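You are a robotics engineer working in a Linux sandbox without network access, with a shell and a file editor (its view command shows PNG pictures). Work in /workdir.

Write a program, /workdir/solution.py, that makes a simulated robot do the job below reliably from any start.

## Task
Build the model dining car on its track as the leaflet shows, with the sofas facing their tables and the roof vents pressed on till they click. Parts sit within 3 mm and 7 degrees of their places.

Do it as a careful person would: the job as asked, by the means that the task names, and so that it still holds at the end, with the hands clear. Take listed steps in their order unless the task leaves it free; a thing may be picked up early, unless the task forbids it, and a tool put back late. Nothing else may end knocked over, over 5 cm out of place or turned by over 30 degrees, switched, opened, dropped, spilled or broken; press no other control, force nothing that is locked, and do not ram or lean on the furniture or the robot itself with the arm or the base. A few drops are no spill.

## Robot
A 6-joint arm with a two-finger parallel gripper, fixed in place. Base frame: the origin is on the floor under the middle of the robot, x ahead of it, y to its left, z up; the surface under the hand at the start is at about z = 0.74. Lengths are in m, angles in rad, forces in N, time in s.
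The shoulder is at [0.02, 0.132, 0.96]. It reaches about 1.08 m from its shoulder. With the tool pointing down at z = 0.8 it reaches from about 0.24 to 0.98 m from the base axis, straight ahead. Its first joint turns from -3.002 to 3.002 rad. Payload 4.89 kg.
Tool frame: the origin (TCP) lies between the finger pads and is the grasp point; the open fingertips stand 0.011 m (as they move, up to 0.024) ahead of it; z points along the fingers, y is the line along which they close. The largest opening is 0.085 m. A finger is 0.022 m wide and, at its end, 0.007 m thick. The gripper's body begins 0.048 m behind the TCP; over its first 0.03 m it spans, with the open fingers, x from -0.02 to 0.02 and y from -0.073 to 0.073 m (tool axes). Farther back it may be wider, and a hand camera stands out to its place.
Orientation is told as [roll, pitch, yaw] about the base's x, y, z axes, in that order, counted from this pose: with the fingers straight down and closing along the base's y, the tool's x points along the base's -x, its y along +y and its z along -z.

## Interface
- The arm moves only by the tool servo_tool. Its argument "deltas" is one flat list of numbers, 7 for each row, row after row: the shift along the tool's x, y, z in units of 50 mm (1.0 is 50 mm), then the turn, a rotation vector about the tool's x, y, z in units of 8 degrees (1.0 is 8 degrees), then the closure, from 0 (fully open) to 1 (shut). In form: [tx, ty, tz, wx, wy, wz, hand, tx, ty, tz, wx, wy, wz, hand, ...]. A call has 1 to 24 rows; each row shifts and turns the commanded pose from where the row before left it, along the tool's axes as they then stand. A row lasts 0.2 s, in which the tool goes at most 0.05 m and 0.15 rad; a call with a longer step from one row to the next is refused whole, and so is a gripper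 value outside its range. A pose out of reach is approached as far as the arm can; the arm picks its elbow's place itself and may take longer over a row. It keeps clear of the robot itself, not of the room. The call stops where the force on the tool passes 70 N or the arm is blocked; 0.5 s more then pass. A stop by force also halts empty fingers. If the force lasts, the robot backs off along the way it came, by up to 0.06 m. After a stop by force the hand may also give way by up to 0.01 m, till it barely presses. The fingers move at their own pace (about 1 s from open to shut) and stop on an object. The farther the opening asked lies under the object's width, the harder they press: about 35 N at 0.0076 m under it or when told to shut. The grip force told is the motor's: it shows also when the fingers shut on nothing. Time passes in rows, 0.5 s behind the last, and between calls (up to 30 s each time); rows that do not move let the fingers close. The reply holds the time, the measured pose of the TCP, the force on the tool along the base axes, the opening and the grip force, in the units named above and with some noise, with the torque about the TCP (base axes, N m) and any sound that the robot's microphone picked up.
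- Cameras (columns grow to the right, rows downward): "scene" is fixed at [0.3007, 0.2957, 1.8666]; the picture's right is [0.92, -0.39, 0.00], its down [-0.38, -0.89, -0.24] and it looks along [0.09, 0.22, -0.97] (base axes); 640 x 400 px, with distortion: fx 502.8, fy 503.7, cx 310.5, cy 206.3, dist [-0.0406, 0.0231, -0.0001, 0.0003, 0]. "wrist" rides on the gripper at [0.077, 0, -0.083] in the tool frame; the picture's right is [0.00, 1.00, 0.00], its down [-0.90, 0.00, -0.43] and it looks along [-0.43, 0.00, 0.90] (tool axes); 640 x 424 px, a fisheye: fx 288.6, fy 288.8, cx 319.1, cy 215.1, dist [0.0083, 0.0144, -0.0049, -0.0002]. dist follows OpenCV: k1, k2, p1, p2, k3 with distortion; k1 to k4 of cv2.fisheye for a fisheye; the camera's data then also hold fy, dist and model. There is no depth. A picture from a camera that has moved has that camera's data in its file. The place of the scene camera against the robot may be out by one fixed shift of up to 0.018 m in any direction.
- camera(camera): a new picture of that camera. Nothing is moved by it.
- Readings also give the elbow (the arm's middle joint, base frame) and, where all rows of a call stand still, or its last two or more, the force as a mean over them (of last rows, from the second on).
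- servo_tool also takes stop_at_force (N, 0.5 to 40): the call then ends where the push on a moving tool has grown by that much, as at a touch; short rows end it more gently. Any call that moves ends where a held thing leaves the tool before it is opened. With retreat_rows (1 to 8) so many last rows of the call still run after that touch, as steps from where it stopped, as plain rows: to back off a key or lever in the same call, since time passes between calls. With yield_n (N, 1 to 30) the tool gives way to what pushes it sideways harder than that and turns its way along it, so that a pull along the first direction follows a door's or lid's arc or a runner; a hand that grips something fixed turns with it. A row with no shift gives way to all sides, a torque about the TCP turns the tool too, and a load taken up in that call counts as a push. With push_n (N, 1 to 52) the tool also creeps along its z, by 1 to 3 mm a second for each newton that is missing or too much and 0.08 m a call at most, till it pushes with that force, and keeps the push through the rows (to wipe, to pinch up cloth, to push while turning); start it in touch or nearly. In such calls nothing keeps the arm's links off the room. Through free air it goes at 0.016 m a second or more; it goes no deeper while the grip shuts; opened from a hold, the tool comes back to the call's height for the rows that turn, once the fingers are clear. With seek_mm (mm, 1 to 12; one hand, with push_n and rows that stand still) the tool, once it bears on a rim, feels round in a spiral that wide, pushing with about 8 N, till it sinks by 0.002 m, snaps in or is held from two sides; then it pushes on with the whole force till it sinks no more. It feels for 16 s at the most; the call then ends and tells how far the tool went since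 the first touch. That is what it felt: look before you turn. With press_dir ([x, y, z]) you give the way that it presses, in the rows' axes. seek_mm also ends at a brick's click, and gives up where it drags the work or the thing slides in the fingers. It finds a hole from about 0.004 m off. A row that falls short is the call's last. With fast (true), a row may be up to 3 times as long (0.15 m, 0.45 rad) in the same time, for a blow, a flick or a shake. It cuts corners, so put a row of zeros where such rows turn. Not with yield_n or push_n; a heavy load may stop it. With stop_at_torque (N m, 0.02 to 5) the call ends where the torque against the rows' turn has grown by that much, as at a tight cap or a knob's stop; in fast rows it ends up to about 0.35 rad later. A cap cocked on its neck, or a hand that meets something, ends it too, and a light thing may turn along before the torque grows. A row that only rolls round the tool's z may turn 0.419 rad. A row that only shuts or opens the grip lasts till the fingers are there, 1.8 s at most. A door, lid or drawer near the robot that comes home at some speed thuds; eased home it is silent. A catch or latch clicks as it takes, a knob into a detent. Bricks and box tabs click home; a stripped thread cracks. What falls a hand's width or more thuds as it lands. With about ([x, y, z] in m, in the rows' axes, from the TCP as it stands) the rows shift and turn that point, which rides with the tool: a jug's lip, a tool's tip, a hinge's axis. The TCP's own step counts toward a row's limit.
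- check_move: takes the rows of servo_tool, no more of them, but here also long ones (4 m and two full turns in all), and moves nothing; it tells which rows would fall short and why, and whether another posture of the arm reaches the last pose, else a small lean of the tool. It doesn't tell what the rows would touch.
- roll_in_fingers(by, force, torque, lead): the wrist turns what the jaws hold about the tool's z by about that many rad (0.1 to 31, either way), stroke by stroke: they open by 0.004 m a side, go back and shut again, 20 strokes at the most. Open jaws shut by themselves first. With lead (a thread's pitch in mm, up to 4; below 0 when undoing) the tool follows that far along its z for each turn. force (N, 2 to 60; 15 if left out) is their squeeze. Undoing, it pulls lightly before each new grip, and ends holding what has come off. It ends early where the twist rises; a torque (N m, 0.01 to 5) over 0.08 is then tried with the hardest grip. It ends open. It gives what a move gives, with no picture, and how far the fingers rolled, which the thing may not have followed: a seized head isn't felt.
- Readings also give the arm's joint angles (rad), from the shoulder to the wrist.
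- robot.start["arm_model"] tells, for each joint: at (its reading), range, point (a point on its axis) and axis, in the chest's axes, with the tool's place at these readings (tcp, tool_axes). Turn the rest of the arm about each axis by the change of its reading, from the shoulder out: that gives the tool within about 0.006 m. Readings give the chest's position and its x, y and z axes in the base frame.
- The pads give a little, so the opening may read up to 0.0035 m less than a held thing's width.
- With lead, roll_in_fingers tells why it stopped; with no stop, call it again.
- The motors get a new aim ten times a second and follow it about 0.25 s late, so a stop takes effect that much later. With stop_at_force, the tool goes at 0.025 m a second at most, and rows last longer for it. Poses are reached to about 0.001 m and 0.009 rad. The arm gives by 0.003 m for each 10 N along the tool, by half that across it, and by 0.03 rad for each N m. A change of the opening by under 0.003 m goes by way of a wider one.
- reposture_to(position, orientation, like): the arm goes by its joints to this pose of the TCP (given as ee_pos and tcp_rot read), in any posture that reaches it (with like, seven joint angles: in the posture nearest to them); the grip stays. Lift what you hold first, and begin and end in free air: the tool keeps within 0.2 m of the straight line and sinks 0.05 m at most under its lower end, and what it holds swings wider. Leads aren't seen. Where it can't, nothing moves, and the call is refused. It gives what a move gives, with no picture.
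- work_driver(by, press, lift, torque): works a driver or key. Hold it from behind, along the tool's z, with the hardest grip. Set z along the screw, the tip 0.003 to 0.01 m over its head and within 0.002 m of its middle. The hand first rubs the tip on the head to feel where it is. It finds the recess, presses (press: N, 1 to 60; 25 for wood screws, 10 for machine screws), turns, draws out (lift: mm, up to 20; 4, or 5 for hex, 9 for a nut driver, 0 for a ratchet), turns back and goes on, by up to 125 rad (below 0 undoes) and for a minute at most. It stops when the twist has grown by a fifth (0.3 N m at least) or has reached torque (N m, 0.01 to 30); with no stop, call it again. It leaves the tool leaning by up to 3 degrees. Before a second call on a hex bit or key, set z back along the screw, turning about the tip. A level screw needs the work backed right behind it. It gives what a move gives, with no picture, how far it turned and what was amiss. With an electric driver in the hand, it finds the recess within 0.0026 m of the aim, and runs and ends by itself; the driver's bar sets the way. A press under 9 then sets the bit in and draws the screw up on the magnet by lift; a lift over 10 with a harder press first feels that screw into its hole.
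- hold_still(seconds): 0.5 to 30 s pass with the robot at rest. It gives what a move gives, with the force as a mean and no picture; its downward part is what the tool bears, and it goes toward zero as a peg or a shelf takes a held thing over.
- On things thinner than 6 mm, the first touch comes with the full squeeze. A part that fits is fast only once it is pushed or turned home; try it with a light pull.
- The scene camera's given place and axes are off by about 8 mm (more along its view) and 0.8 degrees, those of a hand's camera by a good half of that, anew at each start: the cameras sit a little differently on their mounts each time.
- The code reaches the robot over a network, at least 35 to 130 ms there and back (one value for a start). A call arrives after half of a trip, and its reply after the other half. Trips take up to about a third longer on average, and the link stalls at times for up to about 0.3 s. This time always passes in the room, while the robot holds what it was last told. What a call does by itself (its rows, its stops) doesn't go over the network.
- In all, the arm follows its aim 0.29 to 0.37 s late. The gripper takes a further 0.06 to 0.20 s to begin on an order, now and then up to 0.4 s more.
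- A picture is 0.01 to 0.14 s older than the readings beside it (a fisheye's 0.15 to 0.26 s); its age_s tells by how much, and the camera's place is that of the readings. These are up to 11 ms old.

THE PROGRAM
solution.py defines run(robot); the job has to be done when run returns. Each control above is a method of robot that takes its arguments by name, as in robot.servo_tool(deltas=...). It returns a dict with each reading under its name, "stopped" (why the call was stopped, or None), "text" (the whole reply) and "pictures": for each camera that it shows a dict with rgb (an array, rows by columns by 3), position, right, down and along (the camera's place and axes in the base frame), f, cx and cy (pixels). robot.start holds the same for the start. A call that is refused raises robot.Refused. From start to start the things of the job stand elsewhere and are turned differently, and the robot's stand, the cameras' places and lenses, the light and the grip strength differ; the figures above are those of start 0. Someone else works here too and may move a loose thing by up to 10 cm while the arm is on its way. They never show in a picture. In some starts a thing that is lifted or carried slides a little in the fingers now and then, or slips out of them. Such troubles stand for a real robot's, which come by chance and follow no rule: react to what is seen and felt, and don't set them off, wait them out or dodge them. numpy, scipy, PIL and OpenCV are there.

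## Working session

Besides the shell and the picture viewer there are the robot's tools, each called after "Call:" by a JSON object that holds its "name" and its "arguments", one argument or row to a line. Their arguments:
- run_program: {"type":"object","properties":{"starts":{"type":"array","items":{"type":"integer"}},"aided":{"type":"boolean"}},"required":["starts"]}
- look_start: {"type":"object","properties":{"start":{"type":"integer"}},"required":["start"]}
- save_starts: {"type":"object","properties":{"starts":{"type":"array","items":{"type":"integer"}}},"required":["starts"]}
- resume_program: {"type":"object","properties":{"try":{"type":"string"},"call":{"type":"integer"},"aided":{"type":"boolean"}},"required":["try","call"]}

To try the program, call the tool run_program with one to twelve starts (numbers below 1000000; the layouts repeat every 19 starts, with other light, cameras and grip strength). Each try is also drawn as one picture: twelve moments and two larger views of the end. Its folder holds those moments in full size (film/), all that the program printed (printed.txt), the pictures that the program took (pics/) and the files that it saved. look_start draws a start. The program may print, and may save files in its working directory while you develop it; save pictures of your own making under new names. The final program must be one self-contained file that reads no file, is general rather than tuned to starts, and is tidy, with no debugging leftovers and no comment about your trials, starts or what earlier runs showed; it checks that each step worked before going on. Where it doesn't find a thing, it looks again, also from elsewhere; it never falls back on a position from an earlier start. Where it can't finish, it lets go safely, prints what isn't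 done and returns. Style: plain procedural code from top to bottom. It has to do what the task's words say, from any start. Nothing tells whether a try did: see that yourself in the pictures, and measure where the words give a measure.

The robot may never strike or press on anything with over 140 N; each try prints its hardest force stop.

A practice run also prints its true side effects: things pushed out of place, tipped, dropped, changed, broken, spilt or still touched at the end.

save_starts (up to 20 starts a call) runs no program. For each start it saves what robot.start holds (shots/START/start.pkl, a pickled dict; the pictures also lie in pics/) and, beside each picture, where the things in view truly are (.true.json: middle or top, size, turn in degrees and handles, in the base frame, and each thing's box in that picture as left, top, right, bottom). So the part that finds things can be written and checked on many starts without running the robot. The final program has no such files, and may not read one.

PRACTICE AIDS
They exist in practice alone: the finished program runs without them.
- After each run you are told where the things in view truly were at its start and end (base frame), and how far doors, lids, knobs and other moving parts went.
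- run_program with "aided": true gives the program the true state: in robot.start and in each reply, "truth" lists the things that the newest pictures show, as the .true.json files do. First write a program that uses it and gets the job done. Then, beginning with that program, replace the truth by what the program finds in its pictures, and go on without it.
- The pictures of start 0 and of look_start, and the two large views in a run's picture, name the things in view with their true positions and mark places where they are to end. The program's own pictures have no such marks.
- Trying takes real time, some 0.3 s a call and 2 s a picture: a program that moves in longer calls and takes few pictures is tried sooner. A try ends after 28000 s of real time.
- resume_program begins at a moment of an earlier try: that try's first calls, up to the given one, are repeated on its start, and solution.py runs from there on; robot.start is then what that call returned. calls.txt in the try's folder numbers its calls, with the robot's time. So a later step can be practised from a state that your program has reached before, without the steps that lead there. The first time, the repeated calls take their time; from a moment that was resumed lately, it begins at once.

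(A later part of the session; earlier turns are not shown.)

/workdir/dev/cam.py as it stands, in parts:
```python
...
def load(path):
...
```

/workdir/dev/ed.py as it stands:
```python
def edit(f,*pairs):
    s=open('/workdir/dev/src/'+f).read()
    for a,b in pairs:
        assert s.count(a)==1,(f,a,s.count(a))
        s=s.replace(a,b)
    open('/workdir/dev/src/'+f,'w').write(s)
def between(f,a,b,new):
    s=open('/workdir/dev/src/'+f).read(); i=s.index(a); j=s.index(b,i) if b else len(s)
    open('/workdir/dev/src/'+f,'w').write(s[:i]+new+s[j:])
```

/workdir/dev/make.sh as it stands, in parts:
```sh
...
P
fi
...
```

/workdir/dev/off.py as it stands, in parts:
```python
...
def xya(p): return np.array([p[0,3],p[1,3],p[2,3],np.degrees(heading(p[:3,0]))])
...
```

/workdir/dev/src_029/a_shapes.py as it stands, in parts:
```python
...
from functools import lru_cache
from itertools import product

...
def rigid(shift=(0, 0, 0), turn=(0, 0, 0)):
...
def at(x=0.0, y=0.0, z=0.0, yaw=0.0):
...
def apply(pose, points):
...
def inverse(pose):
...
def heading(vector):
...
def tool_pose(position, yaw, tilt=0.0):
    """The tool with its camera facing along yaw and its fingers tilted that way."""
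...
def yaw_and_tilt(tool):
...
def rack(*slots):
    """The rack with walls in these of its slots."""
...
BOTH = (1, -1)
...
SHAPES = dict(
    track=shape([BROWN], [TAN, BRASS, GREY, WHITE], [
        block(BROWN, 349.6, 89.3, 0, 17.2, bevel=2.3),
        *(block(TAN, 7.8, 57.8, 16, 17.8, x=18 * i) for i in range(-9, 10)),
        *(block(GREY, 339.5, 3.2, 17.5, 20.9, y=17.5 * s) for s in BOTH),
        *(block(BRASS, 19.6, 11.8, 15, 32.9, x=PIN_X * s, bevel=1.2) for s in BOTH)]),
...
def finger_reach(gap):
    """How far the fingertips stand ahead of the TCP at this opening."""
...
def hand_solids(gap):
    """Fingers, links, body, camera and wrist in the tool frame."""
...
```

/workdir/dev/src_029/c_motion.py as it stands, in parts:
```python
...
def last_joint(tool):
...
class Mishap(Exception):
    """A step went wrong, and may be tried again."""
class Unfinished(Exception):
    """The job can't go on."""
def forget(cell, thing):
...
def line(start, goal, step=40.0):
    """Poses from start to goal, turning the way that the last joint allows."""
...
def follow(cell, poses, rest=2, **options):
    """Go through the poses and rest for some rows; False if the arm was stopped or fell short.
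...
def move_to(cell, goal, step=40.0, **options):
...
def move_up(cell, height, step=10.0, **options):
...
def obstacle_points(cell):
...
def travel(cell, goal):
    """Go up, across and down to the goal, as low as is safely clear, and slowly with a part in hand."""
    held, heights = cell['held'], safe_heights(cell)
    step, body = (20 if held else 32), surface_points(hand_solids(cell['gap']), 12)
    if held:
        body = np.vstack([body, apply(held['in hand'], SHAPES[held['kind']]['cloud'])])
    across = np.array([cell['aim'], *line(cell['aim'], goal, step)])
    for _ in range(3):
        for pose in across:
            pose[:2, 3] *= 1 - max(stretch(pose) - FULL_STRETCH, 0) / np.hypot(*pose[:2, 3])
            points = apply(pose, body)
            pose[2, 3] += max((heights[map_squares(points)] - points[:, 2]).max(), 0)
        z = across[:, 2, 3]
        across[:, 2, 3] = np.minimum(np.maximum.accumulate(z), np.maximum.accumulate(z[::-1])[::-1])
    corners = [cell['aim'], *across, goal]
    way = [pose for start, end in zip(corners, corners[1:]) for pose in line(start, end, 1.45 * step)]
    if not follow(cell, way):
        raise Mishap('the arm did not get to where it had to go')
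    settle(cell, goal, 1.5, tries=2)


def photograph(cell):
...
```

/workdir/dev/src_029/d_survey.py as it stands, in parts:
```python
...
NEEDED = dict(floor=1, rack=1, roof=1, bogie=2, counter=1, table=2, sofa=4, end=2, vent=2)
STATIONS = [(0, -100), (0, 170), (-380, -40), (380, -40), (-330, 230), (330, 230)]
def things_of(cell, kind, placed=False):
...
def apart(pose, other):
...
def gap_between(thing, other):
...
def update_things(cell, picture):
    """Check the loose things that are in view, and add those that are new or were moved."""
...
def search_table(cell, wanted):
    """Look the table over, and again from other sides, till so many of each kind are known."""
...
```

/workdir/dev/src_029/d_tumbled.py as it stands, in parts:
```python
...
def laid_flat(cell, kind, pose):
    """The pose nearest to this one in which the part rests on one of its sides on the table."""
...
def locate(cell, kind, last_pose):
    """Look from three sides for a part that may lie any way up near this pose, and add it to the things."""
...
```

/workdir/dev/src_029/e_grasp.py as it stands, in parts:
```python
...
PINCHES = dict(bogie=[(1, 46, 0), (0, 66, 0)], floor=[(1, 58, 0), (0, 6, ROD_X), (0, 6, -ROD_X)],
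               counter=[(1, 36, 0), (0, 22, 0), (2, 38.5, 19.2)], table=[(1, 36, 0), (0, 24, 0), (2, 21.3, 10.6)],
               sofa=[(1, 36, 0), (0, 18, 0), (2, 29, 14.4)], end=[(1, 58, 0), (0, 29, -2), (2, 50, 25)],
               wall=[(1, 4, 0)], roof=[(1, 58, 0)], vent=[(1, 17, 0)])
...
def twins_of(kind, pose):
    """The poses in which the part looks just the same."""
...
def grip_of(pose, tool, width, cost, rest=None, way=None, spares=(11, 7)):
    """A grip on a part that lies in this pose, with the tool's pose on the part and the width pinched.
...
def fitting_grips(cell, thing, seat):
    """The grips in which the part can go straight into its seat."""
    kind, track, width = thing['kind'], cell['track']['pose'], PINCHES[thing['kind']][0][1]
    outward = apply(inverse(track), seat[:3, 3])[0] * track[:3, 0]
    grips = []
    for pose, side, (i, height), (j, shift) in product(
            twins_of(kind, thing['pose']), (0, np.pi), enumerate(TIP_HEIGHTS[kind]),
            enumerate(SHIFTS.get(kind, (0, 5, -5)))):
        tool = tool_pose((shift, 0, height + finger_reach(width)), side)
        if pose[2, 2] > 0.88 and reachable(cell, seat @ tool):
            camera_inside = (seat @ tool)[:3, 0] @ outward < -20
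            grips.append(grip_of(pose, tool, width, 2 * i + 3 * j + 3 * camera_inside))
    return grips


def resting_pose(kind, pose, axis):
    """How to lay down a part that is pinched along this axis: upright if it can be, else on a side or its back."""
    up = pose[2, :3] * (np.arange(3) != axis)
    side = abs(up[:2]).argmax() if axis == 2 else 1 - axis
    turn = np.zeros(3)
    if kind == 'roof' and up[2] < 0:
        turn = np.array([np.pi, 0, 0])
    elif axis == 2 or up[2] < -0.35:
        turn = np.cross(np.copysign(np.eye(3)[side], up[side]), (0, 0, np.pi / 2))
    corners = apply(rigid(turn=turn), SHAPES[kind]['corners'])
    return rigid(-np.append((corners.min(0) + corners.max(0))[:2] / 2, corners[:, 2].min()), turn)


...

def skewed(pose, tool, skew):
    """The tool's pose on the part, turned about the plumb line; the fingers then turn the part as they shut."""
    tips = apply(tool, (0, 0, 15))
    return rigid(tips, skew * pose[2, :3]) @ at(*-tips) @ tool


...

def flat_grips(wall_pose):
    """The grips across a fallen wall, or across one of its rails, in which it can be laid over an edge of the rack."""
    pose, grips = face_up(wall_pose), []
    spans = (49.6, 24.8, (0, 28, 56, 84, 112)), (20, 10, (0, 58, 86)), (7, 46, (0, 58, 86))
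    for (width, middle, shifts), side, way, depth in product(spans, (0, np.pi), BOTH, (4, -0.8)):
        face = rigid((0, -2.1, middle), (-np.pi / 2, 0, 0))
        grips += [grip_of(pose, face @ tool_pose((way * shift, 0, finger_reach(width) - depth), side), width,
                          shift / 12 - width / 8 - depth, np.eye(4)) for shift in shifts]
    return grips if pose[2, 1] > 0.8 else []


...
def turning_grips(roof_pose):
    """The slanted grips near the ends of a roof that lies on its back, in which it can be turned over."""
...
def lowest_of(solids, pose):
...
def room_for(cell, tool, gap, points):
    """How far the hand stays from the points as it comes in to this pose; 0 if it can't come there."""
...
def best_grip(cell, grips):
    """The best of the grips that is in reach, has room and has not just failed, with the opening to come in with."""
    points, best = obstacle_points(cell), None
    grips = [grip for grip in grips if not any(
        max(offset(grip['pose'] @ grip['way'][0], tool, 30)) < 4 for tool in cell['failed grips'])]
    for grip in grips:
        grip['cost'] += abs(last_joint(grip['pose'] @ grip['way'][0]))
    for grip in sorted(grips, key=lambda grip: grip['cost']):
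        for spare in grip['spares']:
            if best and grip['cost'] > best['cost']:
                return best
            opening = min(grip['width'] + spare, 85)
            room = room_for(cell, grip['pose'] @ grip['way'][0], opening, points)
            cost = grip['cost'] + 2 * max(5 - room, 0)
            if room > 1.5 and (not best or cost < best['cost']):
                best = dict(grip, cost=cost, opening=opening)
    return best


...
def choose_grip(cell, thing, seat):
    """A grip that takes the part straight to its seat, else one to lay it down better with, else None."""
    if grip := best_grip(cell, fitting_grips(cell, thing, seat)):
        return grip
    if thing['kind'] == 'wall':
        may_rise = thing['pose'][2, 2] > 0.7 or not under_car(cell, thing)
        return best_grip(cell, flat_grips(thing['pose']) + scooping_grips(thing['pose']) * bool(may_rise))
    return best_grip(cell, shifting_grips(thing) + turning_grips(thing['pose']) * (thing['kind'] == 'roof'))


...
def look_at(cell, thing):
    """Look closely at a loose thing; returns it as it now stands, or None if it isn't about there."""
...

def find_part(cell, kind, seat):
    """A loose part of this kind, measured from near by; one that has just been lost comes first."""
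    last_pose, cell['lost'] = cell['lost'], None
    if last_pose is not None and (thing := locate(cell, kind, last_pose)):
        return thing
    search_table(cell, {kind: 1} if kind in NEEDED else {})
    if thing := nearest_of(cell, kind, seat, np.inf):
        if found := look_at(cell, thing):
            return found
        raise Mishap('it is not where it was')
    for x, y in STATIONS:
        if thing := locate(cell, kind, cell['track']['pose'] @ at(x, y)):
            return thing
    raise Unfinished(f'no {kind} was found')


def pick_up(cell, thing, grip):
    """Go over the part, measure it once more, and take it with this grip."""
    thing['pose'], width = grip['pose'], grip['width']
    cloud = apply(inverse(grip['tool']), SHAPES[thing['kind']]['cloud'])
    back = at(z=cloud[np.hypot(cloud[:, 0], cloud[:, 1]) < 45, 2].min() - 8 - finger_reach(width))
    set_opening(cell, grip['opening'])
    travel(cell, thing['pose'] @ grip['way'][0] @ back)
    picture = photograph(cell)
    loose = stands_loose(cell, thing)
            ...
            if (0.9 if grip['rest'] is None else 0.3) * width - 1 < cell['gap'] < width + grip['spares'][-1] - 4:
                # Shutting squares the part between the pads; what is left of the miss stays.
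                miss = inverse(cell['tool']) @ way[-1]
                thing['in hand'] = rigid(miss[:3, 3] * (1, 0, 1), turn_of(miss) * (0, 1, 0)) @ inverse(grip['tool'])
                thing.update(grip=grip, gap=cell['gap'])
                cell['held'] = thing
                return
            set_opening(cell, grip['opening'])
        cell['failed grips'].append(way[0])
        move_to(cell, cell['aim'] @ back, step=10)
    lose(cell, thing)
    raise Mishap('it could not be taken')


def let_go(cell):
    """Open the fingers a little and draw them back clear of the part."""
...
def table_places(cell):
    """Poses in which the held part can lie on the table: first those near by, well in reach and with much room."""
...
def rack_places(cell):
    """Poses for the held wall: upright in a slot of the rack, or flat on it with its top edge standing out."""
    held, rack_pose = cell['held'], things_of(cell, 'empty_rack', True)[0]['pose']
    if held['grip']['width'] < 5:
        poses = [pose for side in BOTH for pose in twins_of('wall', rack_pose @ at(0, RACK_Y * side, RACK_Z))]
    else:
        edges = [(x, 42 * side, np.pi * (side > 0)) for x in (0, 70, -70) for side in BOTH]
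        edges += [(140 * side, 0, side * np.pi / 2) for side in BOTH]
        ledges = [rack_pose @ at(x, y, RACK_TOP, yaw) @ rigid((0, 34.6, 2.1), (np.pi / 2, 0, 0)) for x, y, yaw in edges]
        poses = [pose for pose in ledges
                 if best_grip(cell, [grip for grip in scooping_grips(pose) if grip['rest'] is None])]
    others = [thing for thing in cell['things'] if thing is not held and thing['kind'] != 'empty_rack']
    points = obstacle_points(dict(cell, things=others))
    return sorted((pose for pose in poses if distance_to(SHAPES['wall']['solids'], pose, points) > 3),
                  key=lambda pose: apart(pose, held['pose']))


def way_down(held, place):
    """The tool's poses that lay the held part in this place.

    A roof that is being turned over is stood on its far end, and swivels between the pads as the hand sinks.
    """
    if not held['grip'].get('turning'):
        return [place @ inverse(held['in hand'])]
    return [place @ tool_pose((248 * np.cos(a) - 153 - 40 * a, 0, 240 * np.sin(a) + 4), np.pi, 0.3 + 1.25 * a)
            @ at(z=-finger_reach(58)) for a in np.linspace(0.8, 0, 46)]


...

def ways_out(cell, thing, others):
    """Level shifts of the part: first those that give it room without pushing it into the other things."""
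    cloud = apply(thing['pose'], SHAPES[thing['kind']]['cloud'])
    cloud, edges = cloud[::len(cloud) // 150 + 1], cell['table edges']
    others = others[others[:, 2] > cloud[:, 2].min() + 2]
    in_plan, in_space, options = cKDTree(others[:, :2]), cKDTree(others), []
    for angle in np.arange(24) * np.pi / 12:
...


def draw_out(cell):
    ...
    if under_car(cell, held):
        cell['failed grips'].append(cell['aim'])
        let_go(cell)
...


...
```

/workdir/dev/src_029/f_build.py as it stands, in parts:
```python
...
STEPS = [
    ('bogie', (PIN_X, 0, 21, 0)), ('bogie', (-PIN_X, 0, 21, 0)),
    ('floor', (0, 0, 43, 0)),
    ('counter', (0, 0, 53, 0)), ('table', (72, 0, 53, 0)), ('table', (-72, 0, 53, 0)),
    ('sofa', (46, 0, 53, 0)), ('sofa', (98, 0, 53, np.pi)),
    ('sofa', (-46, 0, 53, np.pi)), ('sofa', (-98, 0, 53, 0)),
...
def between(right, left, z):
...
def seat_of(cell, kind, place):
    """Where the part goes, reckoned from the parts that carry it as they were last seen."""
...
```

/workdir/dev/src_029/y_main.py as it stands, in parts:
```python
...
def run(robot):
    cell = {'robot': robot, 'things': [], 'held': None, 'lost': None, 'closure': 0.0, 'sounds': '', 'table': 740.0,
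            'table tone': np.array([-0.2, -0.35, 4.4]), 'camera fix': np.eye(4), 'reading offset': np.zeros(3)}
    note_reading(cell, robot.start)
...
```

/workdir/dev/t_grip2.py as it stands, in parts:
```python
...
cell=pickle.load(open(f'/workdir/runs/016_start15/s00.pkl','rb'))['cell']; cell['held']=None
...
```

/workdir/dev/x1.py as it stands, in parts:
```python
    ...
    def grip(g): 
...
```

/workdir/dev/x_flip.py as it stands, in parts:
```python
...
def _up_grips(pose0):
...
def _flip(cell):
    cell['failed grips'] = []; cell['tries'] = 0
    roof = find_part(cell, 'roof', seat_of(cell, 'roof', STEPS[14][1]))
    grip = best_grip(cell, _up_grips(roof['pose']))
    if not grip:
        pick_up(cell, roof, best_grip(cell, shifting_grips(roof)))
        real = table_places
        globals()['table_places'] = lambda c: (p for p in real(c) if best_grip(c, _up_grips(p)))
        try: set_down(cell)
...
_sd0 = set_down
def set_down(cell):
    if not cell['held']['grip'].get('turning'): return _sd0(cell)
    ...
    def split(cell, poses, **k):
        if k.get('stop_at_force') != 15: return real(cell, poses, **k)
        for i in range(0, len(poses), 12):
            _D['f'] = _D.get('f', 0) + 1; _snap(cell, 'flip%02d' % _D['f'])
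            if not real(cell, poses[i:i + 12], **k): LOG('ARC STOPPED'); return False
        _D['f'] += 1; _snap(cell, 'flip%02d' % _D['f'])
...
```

```bash
cd /workdir/dev; python - <<'E'
from ed import *
edit('a_shapes.py',("from itertools import product","from itertools import islice, product"))
edit('c_motion.py',
('''    """Go up, across and down to the goal, as low as is safely clear, and slowly with a part in hand."""''',
 '''    """Go up, across as low as is safely clear, and down to the goal by feel; slowly with a part in hand."""'''),
("""    corners = [cell['aim'], *across, goal]
    way = [pose for start, end in zip(corners, corners[1:]) for pose in line(start, end, 1.45 * step)]
    if not follow(cell, way):
        raise Mishap('the arm did not get to where it had to go')
""","""    way = [pose for start, end in zip([cell['aim'], *across], across) for pose in line(start, end, 1.45 * step)]
    if not follow(cell, way) or across[-1, 2, 3] > goal[2, 3] and not move_to(cell, goal, step=5, stop_at_force=8):
        raise Mishap('the arm did not get to where it had to go')
"""))
edit('e_grasp.py',
("""            grips.append(grip_of(pose, tool, width, 2 * i + 3 * j + 3 * camera_inside))
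""","""            turn = abs(last_joint(seat @ tool) - last_joint(pose @ tool))
            grips.append(grip_of(pose, tool, width, 2 * i + 3 * j + 3 * camera_inside + turn / 2))
"""),
("""    for grip in grips:
        grip['cost'] += abs""","""    for grip in grips:
        grip['cost'] += abs"""),
("for tool in cell['failed grips'])]","for tool in cell['failed poses'])]"),
("        cell['failed grips'].append(way[0])","        cell['failed poses'].append(way[0])"),
("        cell['failed grips'].append(cell['aim'])","        cell['failed poses'].append(cell['aim'])"),
("shift / 12 - width / 8 - depth, np.eye(4)) for shift in shifts]","shift / 12 - width / 8 - depth, lying_flat(24.8)) for shift in shifts]"),
("""def flat_grips(wall_pose):""",'''def lying_flat(foot):
    """A wall that lies face up, with its foot this far along y."""
    return rigid((0, foot, 2.1), (np.pi / 2, 0, 0))


def flat_grips(wall_pose):'''),
("@ rigid((0, 34.6, 2.1), (np.pi / 2, 0, 0)) for","@ lying_flat(34.6) for"),
("""    return best_grip(cell, shifting_grips(thing) + turning_grips(thing['pose']) * (thing['kind'] == 'roof'))""",
 """    return best_grip(cell, shifting_grips(thing['kind'], thing['pose']))"""),
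("np.linspace(0.8, 0, 46)","np.linspace(0.8, 0, 24)"))
between('e_grasp.py','def resting_pose(','def skewed(','''def resting_poses(kind, pose, axis):
    """How a part that is pinched along this axis may be laid down: upright or on a side; a roof also on its back."""
    up = pose[2, :3] * (np.arange(3) != axis)
    side = abs(up[:2]).argmax() if axis == 2 else 1 - axis
    turns, poses = [np.zeros(3)] if axis < 2 and up[2] > -0.35 else [], []
    if kind == 'roof':
        turns = turns or [np.array([np.pi, 0, 0])]
    elif up[2] < 0.7:
        turns.append(np.cross(np.copysign(np.eye(3)[side], up[side]), (0, 0, np.pi / 2)))
    for turn in turns:
        corners = apply(rigid(turn=turn), SHAPES[kind]['corners'])
        poses.append(rigid(-np.append((corners.min(0) + corners.max(0))[:2] / 2, corners[:, 2].min()), turn))
    return poses


def pinches(kind, pose, axis, width, middle):
    """The tool's poses on the part, with slanted fingers too, in which the pads hold it along this axis.

    Each comes with a cost, which is low for upright fingers that hold much of the part near its middle.
    """
    cloud, across = SHAPES[kind]['cloud'], np.eye(3)[axis]
    up = pose[2, :3] * (1 - across) / np.linalg.norm(pose[2, :3] * (1 - across))
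    level = np.eye(4)
    level[:3, :3] = np.c_[np.cross(across, up), across, up]
    points = apply(inverse(level), cloud)
    level = level @ at(points[:, 0].mean(), middle, points[:, 2].min())
    for side, tilt, height, shift in product((0, np.pi), np.arange(-1.05, 0.6, 0.2625), (2, 6, 12, 20, 30, 55),
                                             (0, 4, -4, 9, -9, 20, -20, 40, -40)):
        tips = level @ tool_pose((shift, 0, height + 11 * abs(np.sin(tilt))), side, tilt)
        x, y, z = apply(inverse(tips), cloud).T
        pressed = (abs(x) < 11) & (z < 0) & (z > -36) & (abs(abs(y) - width / 2) < 1.5)
        depth = min(-z[pressed & (y * s > 0)].min(initial=0) for s in BOTH)
        if depth > 3:
            lever = np.linalg.norm(apply(pose, cloud[pressed].mean(0))[:2] - apply(pose, cloud.mean(0))[:2])
            cost = 4 * abs(tilt) + max(14 - depth, 0) / 1.5 + np.sqrt(lever) + 40 / pressed.sum()
            yield tips @ at(z=-finger_reach(width)), cost


def shifting_grips(kind, part_pose):
    """The grips in which the part can be laid down elsewhere, upright if it can be."""
    grips = turning_grips(part_pose) if kind == 'roof' else []
    skews = (0, 0.22, -0.22, 0.44, -0.44) if SHAPES[kind]['radius'] < 50 else (0,)
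    poses = twins_of(kind, part_pose)[:6 if kind == 'vent' and abs(part_pose[2, 2]) > 0.99 else 1]
    for pose, (axis, width, middle) in product(poses, PINCHES[kind]):
        if abs(pose[2, axis]) > 0.45:
            continue
        for (tool, cost), rest in product(pinches(kind, pose, axis, width, middle), resting_poses(kind, pose, axis)):
            if -1.1 < yaw_and_tilt(rest @ tool)[1] < 0.6 and lowest_of(hand_solids(width)[:2], rest @ tool) > 1.5:
                grips += [grip_of(pose, tool, width, cost + 20 * (rest[2, 2] < 0.9) + 20 * abs(skew), rest,
                                  [skewed(pose, tool, skew)], np.array([11, 7]) + 30 * abs(skew)) for skew in skews]
    return grips


''')
between('e_grasp.py','def find_part(','def pick_up(','''def can_wait(cell, thing):
    """Whether the part is a fallen wall that is in nothing's way: it is raised more easily on the empty rack."""
    return thing['kind'] == 'wall' and all(
        gap_between(thing, other) > 6 for other in cell['things'] if other is not thing)


def find_part(cell, kind, seat):
    """A loose part of this kind, measured from near by; one that has just been lost comes first."""
    last_pose, cell['lost'] = cell['lost'], None
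    lost = locate(cell, kind, last_pose) if last_pose is not None else None
    if lost and not can_wait(cell, lost):
        return lost
    search_table(cell, {kind: 1} if kind in NEEDED else {})
    if parts := things_of(cell, kind):
        thing = min(parts, key=lambda part: (can_wait(cell, part), apart(part['pose'], seat)))
        if found := lost if thing is lost else look_at(cell, thing):
            return found
        raise Mishap('it is not where it was')
    for x, y in STATIONS:
        if thing := locate(cell, kind, cell['track']['pose'] @ at(x, y)):
            return thing
    raise Unfinished(f'no {kind} was found')


''')
between('e_grasp.py','def set_down(','def ways_out(','''def free_places(cell):
    """The places for the held part at which the hand has room as well, the best first."""
    held, points = cell['held'], obstacle_points(cell)
    on_rack, room, lift = (rack_places(cell), 1.5, 6) if held['kind'] == 'wall' else ([], 8, 0)
    for place in on_rack + table_places(cell):
        way = way_down(held, place)
        if all(apart(way[0], tool) > 25 for tool in cell['failed poses']) and all(
                room_for(cell, at(z=lift) @ tool, held['grip']['width'] + 9, points) > room for tool in way[::4]):
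            yield place


def choose_place(cell):
    """The best free place for the held part; if it won't be upright there, one from which it can be set upright."""
    rest, righting = cell['held']['grip']['rest'], []
    if rest is not None and rest[2, 2] < 0.9:
        righting = [grip for grip in shifting_grips(cell['held']['kind'], rest) if grip['rest'][2, 2] > 0.9]
    places = []
    for place in islice(free_places(cell), 80):
        grips = [dict(grip, pose=place @ inverse(rest) @ grip['pose']) for grip in righting]
        if not grips or best_grip(cell, grips):
            return place
        places.append(place)
    if not places:
        raise Mishap('there is no room to lay it down')
    return places[0]


def set_down(cell):
    """Lay the held part on the table, or a wall on the rack, after a look at whether the place is still free."""
    held = cell['held']
    travel(cell, at(z=55) @ way_down(held, choose_place(cell))[0])
    update_things(cell, photograph(cell))
    place = choose_place(cell)
    way = [at(z=20) @ tool for tool in way_down(held, place)]
    try:
        travel(cell, way[0])
    except Mishap:
        cell['failed poses'].append(way[0])
        raise
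    follow(cell, way, rest=0, stop_at_force=15)
    move_up(cell, -26, step=1.5, stop_at_force=3)
    let_go(cell)
    forget(cell, held)
    cell['lost'] = place


''')
edit('f_build.py',("    cell['failed grips'] = []\n","    cell['failed poses'] = []\n"))
edit('y_main.py',("""    cell = {'robot': robot, 'things': [], 'held': None, 'lost': None, 'closure': 0.0, 'sounds': '', 'table': 740.0,
            'table tone': np.array([-0.2, -0.35, 4.4]), 'camera fix': np.eye(4), 'reading offset': np.zeros(3)}""",
"""    cell = {'robot': robot, 'things': [], 'held': None, 'lost': None, 'closure': 0.0, 'sounds': '', 'table': 740.0,
            'table tone': np.array([-0.2, -0.35, 4.4]), 'camera fix': np.eye(4), 'reading offset': np.zeros(3)} """.rstrip()))
E
grep -n "failed grips" -r src x_flip.py t_grip.py t_grip2.py off.py /tmp/m2.py | cut -c1-80; sed -i "s/failed grips/failed poses/g" x_flip.py t_grip.py t_grip2.py /tmp/m2.py; sed -i "s/shifting_grips(roof)/shifting_grips('roof', roof['pose'])/" x_flip.py; ./make.sh; cat t_grip.py | head -40; cat off.py | head -30
```

```text
x_flip.py:8:    cell['failed grips'] = []; cell['tries'] = 0
/tmp/m2.py:5:    cell=pickle.load(open(run,'rb'))['cell']; cell['failed grips']=
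1859 /workdir/solution.py
exec(open('/workdir/dev/off.py').read())
class Mock:
    class Refused(Exception): pass
    def __init__(s,cell): s.c=cell; s.tool=cell['tool'].copy(); s.rows=0; s.path=[]
    def servo_tool(s,deltas,**k):
        for r in np.reshape(deltas,(-1,7)):
            assert np.linalg.norm(r[:3])<=1.0001 and np.linalg.norm(r[3:6])*np.radians(8)<=0.15,(r)
            s.tool=s.tool@rigid(r[:3]*50,r[3:6]*np.radians(8)); s.rows+=1; s.path.append(s.tool)
        e=Rotation.from_matrix(s.tool[:3,:3]@np.diag([-1,1,-1])).as_euler('xyz')
        return dict(ee_pos=(s.tool[:3,3]-s.c['reading offset'])/1000,tcp_rot=e,finger_gap=max(85*(1-r[6]),s.c['held']['gap'] if s.c['held'] else 0)/1000,moment=[0,0,0],wrist_force=[0,0,0],stopped=None)
for run in ['016_start5','016_start7','016_start8','016_start12','016_start15']:
    cell=pickle.load(open(f'/workdir/runs/{run}/s00.pkl','rb'))['cell']
    cell['aim']=cell['tool']; cell['robot']=Mock(cell); cell['lost']=None
    cell['table edges']=ConvexHull(obstacle_points(cell)[1:,:2]).equations
    print(run)
    for t in cell['things']:
        if t['kind'] in GUIDES:
            place=[p for k,p in STEPS if k==t['kind']][0]
            seat=cell['track']['pose']@at(*place); cell['held']=None
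            t0=time.time(); g=best_grip(cell,fitting_grips(cell,t,seat)); t1=time.time()
            s='%-8s %s r=%.0f fit %.1fs %s'%(t['kind'],xya(t['pose']).round(),np.hypot(*t['pose'][:2,3]),t1-t0,None if g is None else '%.1f'%g['cost'])
            if g is None:
                gs=shifting_grips(t); t2=time.time(); g=best_grip(cell,gs); t3=time.time()
                s+=' shift %d %.1f %.1fs %s'%(len(gs),t2-t1,t3-t2,None if g is None else (np.degrees(yaw_and_tilt(taking_pose(g,g['pose']))).round(),g['skew'],g['width'],g['tool'][:3,3],round(g['cost'],1)))
                if g:
                    t['in hand']=inverse(g['tool']); t['grip']=g; t['gap']=g['width']; cell['held']=t; old=t['pose']; t['pose']=g['pose']
                    try: p=free_place(cell); s+=' place %s r=%.0f %.1fs'%(xya(p).round(),np.hypot(*p[:2,3]),time.time()-t3)
                    except Mishap as e: s+=str(e)
                    t['pose']=old
            print('  ',s)
# offline helpers: loads the program's source into this namespace
import sys,time,glob,pickle,json; sys.path.insert(0,'/workdir/dev')
for _f in sorted(glob.glob('/workdir/dev/src/[a-y]*.py')): exec(compile(open(_f).read(),_f,'exec'))
import cam
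np.set_printoptions(precision=2,suppress=True,linewidth=200)
FIX0=rigid((.12,.29,-6.45),(-2.4e-3,-6.37e-3,3.44e-3))
def toolof(r):
    t=at(*np.array(r['ee_pos'])*1000); t[:3,:3]=Rotation.from_euler('xyz',r['tcp_rot']).as_matrix()@np.diag([-1,1,-1]); return t
MOUNT=rigid((77,0,-83),np.array([-348.6,-348.8,1543.8])/1000)
def newcell(r,fix=np.eye(4),gap=85): return {'mount':MOUNT,'held':None,'tool':toolof(r),'gap':gap,'camera fix':fix,'table':740.,'things':[],'table tone':np.array([-.2,-.35,4.4])}
COL=np.array([(0,0,0),(0,110,0),(70,70,70),(150,150,150),(255,255,255),(230,190,130),(120,60,20),(0,60,255),(200,0,255),(255,230,0),(255,0,0)],np.uint8)
def draw(cell,pic,things,z=1,im=None,col=(0,255,255)):
    if im is None: im=cv2.resize((255*(pic['image']/255.)**.65).astype(np.uint8),None,fx=z,fy=z,interpolation=cv2.INTER_CUBIC)
    for t in things:
        p,_,_=visible_edges(SHAPES[t['kind']]['solids'],apply(inverse(t['pose']),camera_pose(cell,pic)[:3,3]))
        for u in (project(cell,pic,apply(t['pose'],p))+.5)*z-.5: cv2.circle(im,(int(u[0]*16),int(u[1]*16)),8+2*z,col,-1,cv2.LINE_AA,4)
    return im
def grid(n,a,k=3):
    a=a+[a[0]*0]*(-len(a)%k); cam.save(n,np.vstack([np.hstack(a[i:i+k]) for i in range(0,len(a),k)]))
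def xya(p): return np.array([p[0,3],p[1,3],p[2,3],np.degrees(heading(p[:3,0]))])
KIND={'bogie':'bogie','carriage floor':'floor','model sofa':'sofa','model table':'table','model counter':'counter','carriage end':'end','window wall':'wall','carriage roof':'roof','roof vent':'vent'}
def loadp(run,n):
    d=pickle.load(open(glob.glob(f'/workdir/runs/{run}/p{n:03d}.pkl')[0],'rb')); d['shot']['rgb']=cv2.imdecode(d['shot']['rgb'],1); cell=d['cell']; cell['truth']=d['truth']; cell['calls']=d['calls']; cell.setdefault('mount',MOUNT)
    return cell,prepare_picture(cell,d['shot']),d['shot']
def v6(p): return np.r_[p[:3,3],turn_of(p)*1000]
def errdraw(cell,pic,thing,pose=None,z=3,box=None,size=600):
    pose=thing['pose'] if pose is None else pose
    e=find_edges(cell,pic,thing,pose,1.5); r,_=edge_errors(cell,e,pose,pose); uv=project(cell,pic,apply(pose,e['points']))
    ctr=(uv.min(0)+uv.max(0))/2 if box is None else np.array(box)
    if z is None: z=size/(np.ptp(uv,axis=0).max()+24)
```

```bash
cd /workdir/dev; python - <<'E'
from ed import *
edit('c_motion.py',("""    if not follow(cell, way) or across[-1, 2, 3] > goal[2, 3] and not move_to(cell, goal, step=5, stop_at_force=8):
        raise""","""    arrived = follow(cell, way)
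    if arrived and across[-1, 2, 3] > goal[2, 3] + 1:
        arrived = move_to(cell, goal, step=5, stop_at_force=8)
    if not arrived:
        raise"""))
E
./make.sh; cat > t_right.py <<'E'
exec(open('/workdir/dev/off.py').read())
import collections
kind=sys.argv[1]; rng=np.random.default_rng(int(sys.argv[2])); N=int(sys.argv[3])
step=dict(bogie=0,counter=3,table=4,sofa=6,end=10,wall=12,vent=15,roof=14)[kind]
runs=sorted(glob.glob(f'/workdir/runs/031*/s{step:02d}.pkl')+glob.glob(f'/workdir/runs/025*/s{step:02d}.pkl'))
res=collections.Counter()
for n in range(N):
    run=runs[rng.integers(len(runs))]; cell=pickle.load(open(run,'rb'))['cell']; cell['failed poses']=[]; cell['tries']=0
    seat=seat_of(cell,kind,STEPS[step][1]); ts=things_of(cell,kind)
    if not ts: continue
    w=ts[rng.integers(len(ts))]; home=w['pose'][:3,3].copy()
    for _ in range(200):
        s=rng.random(); p=home*(1-s)+seat[:3,3]*s+rng.normal(0,35,3)
        if kind=='wall': R=rigid(turn=(np.pi/2,0,0)); yaw=heading(seat[:3,0])+rng.normal(0,.5)+np.pi*rng.integers(2)
        elif kind=='roof': R=rigid(turn=(np.pi,0,0)); yaw=heading(seat[:3,0])+rng.normal(0,.2)
        else:
            T=[(0,np.pi/2,0),(0,-np.pi/2,0),(np.pi,0,0)]+([] if kind=='vent' else [(np.pi/2,0,0),(-np.pi/2,0,0)]); R=rigid(turn=T[rng.integers(len(T))]); yaw=rng.random()*7
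        w['pose']=at(p[0],p[1],cell['table']-apply(R,SHAPES[kind]['corners'])[:,2].min(),yaw)@R
        if all(min(gap_between(w,o),gap_between(o,w))>6 for o in cell['things'] if o is not w): break
    else: continue
    out=[]; t0=time.time(); first=xya(inverse(cell['track']['pose'])@w['pose']).round()
    for _ in range(6):
        if kind=='wall' and can_wait(cell,w) and len(things_of(cell,'wall'))>1: forget(cell,[x for x in ts if x is not w][0]); out.append('wait')
        g=choose_grip(cell,w,seat)
        if not g: out.append('DRAG'); break
        if g['rest'] is None: out.append('fit'); break
        cell['held']=w; cell['tool']=cell['aim']=g['pose']@g['way'][-1]; w.update({'in hand':inverse(g['tool']),'grip':g,'gap':g['width'],'pose':g['pose']})
        try: w['pose']=choose_place(cell)
        except Mishap as e: out.append('NOROOM'); break
        cell['held']=None; out.append('%d'%np.degrees(np.arccos(w['pose'][2,2].clip(-1,1))+1e-3)+('r' if w['pose'][2,3]>cell['table']+20 and kind=='wall' else ''))
    res[' '.join(out)]+=1
    if out[-1]!='fit' or len(out)>3 or time.time()-t0>40: print(run[14:25],first,w['pose'][2,:3].round(1),out,'%.0fs'%(time.time()-t0),flush=True)
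print(kind,dict(res))
E
export OMP_NUM_THREADS=1; (timeout 560 python t_right.py sofa 0 40; timeout 200 python t_right.py vent 0 25) > /tmp/o1 2>&1 & (timeout 300 python t_right.py wall 0 50; timeout 250 python t_right.py roof 0 20) > /tmp/o2 2>&1; wait; cat /tmp/o1 /tmp/o2
```

```text
1862 /workdir/solution.py
sofa {'90 0 fit': 11, '0 fit': 29}
031_start62 [ 208.   46.    9. -176.] [1. 0. 0.] ['90', '90', '90', '90', '90', '90'] 8s
031_start69 [214. -93.  15.  29.] [1. 0. 0.] ['90', '90', '90', '90', '90', '90'] 11s
025_start57 [141. 202.   9.  11.] [-1.  0.  0.] ['90', '90', '90', '90', '90', '90'] 11s
031_start59 [ 228.  129.   15. -120.] [1. 0. 0.] ['90', '90', '90', '90', '90', '90'] 11s
031_start58 [ 197.   53.   15. -135.] [1. 0. 0.] ['90', '90', '90', '90', '90', '90'] 14s
031_start53 [-96.  68.   9. -36.] [1. 0. 0.] ['90', '90', '90', '90', '90', '90'] 28s
025_start46 [ 177.  -95.    9. -172.] [1. 0. 0.] ['90', '90', '90', '90', '90', '90'] 9s
025_start41 [349. -22.  15. 126.] [1. 0. 0.] ['90', '90', '90', '90', '90', '90'] 9s
031_start53 [165. -71.   9. 144.] [-1.  0.  0.] ['90', '90', '90', '90', '90', '90'] 8s
025_start45 [ 199.   14.    9. -172.] [1. 0. 0.] ['DRAG'] 7s
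031_start53 [ 307.  -96.   15. -123.] [1. 0. 0.] ['90', '90', '90', '90', '90', '90'] 9s
025_start45 [ 208.   26.    9. -172.] [1. 0. 0.] ['90', '90', '90', '90', '90', '90'] 7s
025_start47 [-74. -90.   9. 170.] [-1.  0.  0.] ['90', '90', '90', '90', '90', '90'] 8s
025_start40 [ 46. 101.   9. -31.] [-1.  0.  0.] ['90', '90', '90', '90', '90', '90'] 9s
025_start42 [ 228. -116.   15.  -90.] [1. 0. 0.] ['90', '90', '90', '90', '90', '90'] 10s
031_start60 [288.  48.   9. 159.] [-1.  0.  0.] ['90', '90', '90', '90', '90', '90'] 9s
025_start40 [ 16.  82.   9. -31.] [-1.  0.  0.] ['90', '90', '90', '90', '90', '90'] 10s
031_start69 [ 211. -109.   15.   77.] [1. 0. 0.] ['90', '90', '90', '90', '90', '90'] 11s
031_start60 [-270.  223.    2. -177.] [0. 1. 0.] ['wait', 'DRAG'] 0s
031_start58 [-329.   78.    2.   -5.] [0. 1. 0.] ['wait', 'DRAG'] 0s
wall {'wait 90r fit': 25, 'wait DRAG': 2}
031_start71 [11. 90. 15. -2.] [ 0.  0. -1.] ['DRAG'] 5s
025_start47 [ -2.  89.  15. 177.] [ 0.  0. -1.] ['DRAG'] 5s
roof {'0 fit': 11, '180 0 fit': 4, 'DRAG': 2}
```

```bash
cd /workdir/dev; python - <<'E'
from ed import *
between('e_grasp.py','def resting_poses(','def pinches(','''def resting_poses(kind, pose, axis):
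    """How a part that is pinched along this axis may be laid down: upright or on a side; a roof also on its back.

    A vent may be let go aslant, as it rocks back onto its wide foot.
    """
    up = pose[2, :3] * (np.arange(3) != axis)
    side = abs(up[:2]).argmax() if axis == 2 else 1 - axis
    on_side = np.cross(np.copysign(np.eye(3)[side], up[side]), (0, 0, np.pi / 2))
    turns, poses = [np.zeros(3)] if axis < 2 and up[2] > -0.35 else [], []
    if kind == 'roof':
        turns = turns or [np.array([np.pi, 0, 0])]
    elif up[2] < 0.7:
        turns += [on_side, on_side / 3] if kind == 'vent' else [on_side]
    for turn in turns:
        corners = apply(rigid(turn=turn), SHAPES[kind]['corners'])
        poses.append(rigid(-np.append((corners.min(0) + corners.max(0))[:2] / 2, corners[:, 2].min()), turn))
    return poses


''')
edit('e_grasp.py',("cost + 20 * (rest[2, 2] < 0.9)","cost + 20 * (rest[2, 2] < 0.8)"),("rest is not None and rest[2, 2] < 0.9","rest is not None and rest[2, 2] < 0.8"),("if grip['rest'][2, 2] > 0.9]","if grip['rest'][2, 2] > 0.8]"))
s=open('t_right.py').read()
s=s.replace("and kind=='wall' else ''))\n","and kind=='wall' else ''))\n        if w['pose'][2,2]>.8: w['pose']=laid_flat(cell,kind,w['pose'])\n")
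open('t_right.py','w').write(s)
E
export OMP_NUM_THREADS=1; (timeout 200 python t_right.py vent 0 25; timeout 350 python t_right.py table 0 35) > /tmp/o1 2>&1 & (timeout 190 python t_right.py counter 0 20; timeout 190 python t_right.py end 0 20;  timeout 190 python t_right.py bogie 0 20) > /tmp/o2 2>&1; wait; cat /tmp/o1 /tmp/o2
```

```text
025_start45 [ 199.   14.    9. -172.] [1. 0. 0.] ['DRAG'] 9s
031_start62 [  31.   62.    9. -176.] [1. 0. 0.] ['DRAG'] 15s
vent {'30 fit': 9, '90 30 fit': 14, 'DRAG': 2}
025_start43 [-265.  205.   21.   77.] [ 0.  0. -1.] ['DRAG'] 1s
031_start58 [-133.  -84.   21.   95.] [ 0.  0. -1.] ['DRAG'] 1s
table {'0 fit': 22, '90 0 fit': 11, 'DRAG': 2}
031_start71 [-178.  218.   39.   31.] [ 0.  0. -1.] ['DRAG'] 4s
counter {'0 fit': 15, '90 0 fit': 4, 'DRAG': 1}
end {'0 fit': 18, '90 0 fit': 2}
025_start43 [-235.   30.   30. -178.] [0. 0. 1.] ['90', '0', '0', 'fit'] 9s
bogie {'90 0 fit': 3, '0 fit': 15, '90 0 0 fit': 1, '0 0 fit': 1}
```

```bash
cd /workdir/dev; rm -rf src_032; cp -r src src_032; sed -i 's/for i in range(0, len(poses), 12):/for i in range(0, len(poses), 24):/; s/poses\[i:i + 12\]/poses[i:i + 24]/' x_flip.py; python - <<'E'
s=open('/workdir/dev/x_flip.py').read()
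s=s.replace("globals()['table_places'] = lambda c: (p for p in real(c) if best_grip(c, _up_grips(p)))","globals()['table_places'] = lambda c: list(islice((p for p in real(c) if best_grip(c, _up_grips(p))), 30))")
open('/workdir/dev/x_flip.py','w').write(s)
E
DROPS="lambda r: [int(r.integers(0,10)), int(r.choice([10,11,14,2,12])), int(r.choice([12,13,15,16]))]" ./make.sh && cat x_flip.py >> ../solution.py; python -m py_compile ../solution.py
```

```text
1867 /workdir/solution.py
```

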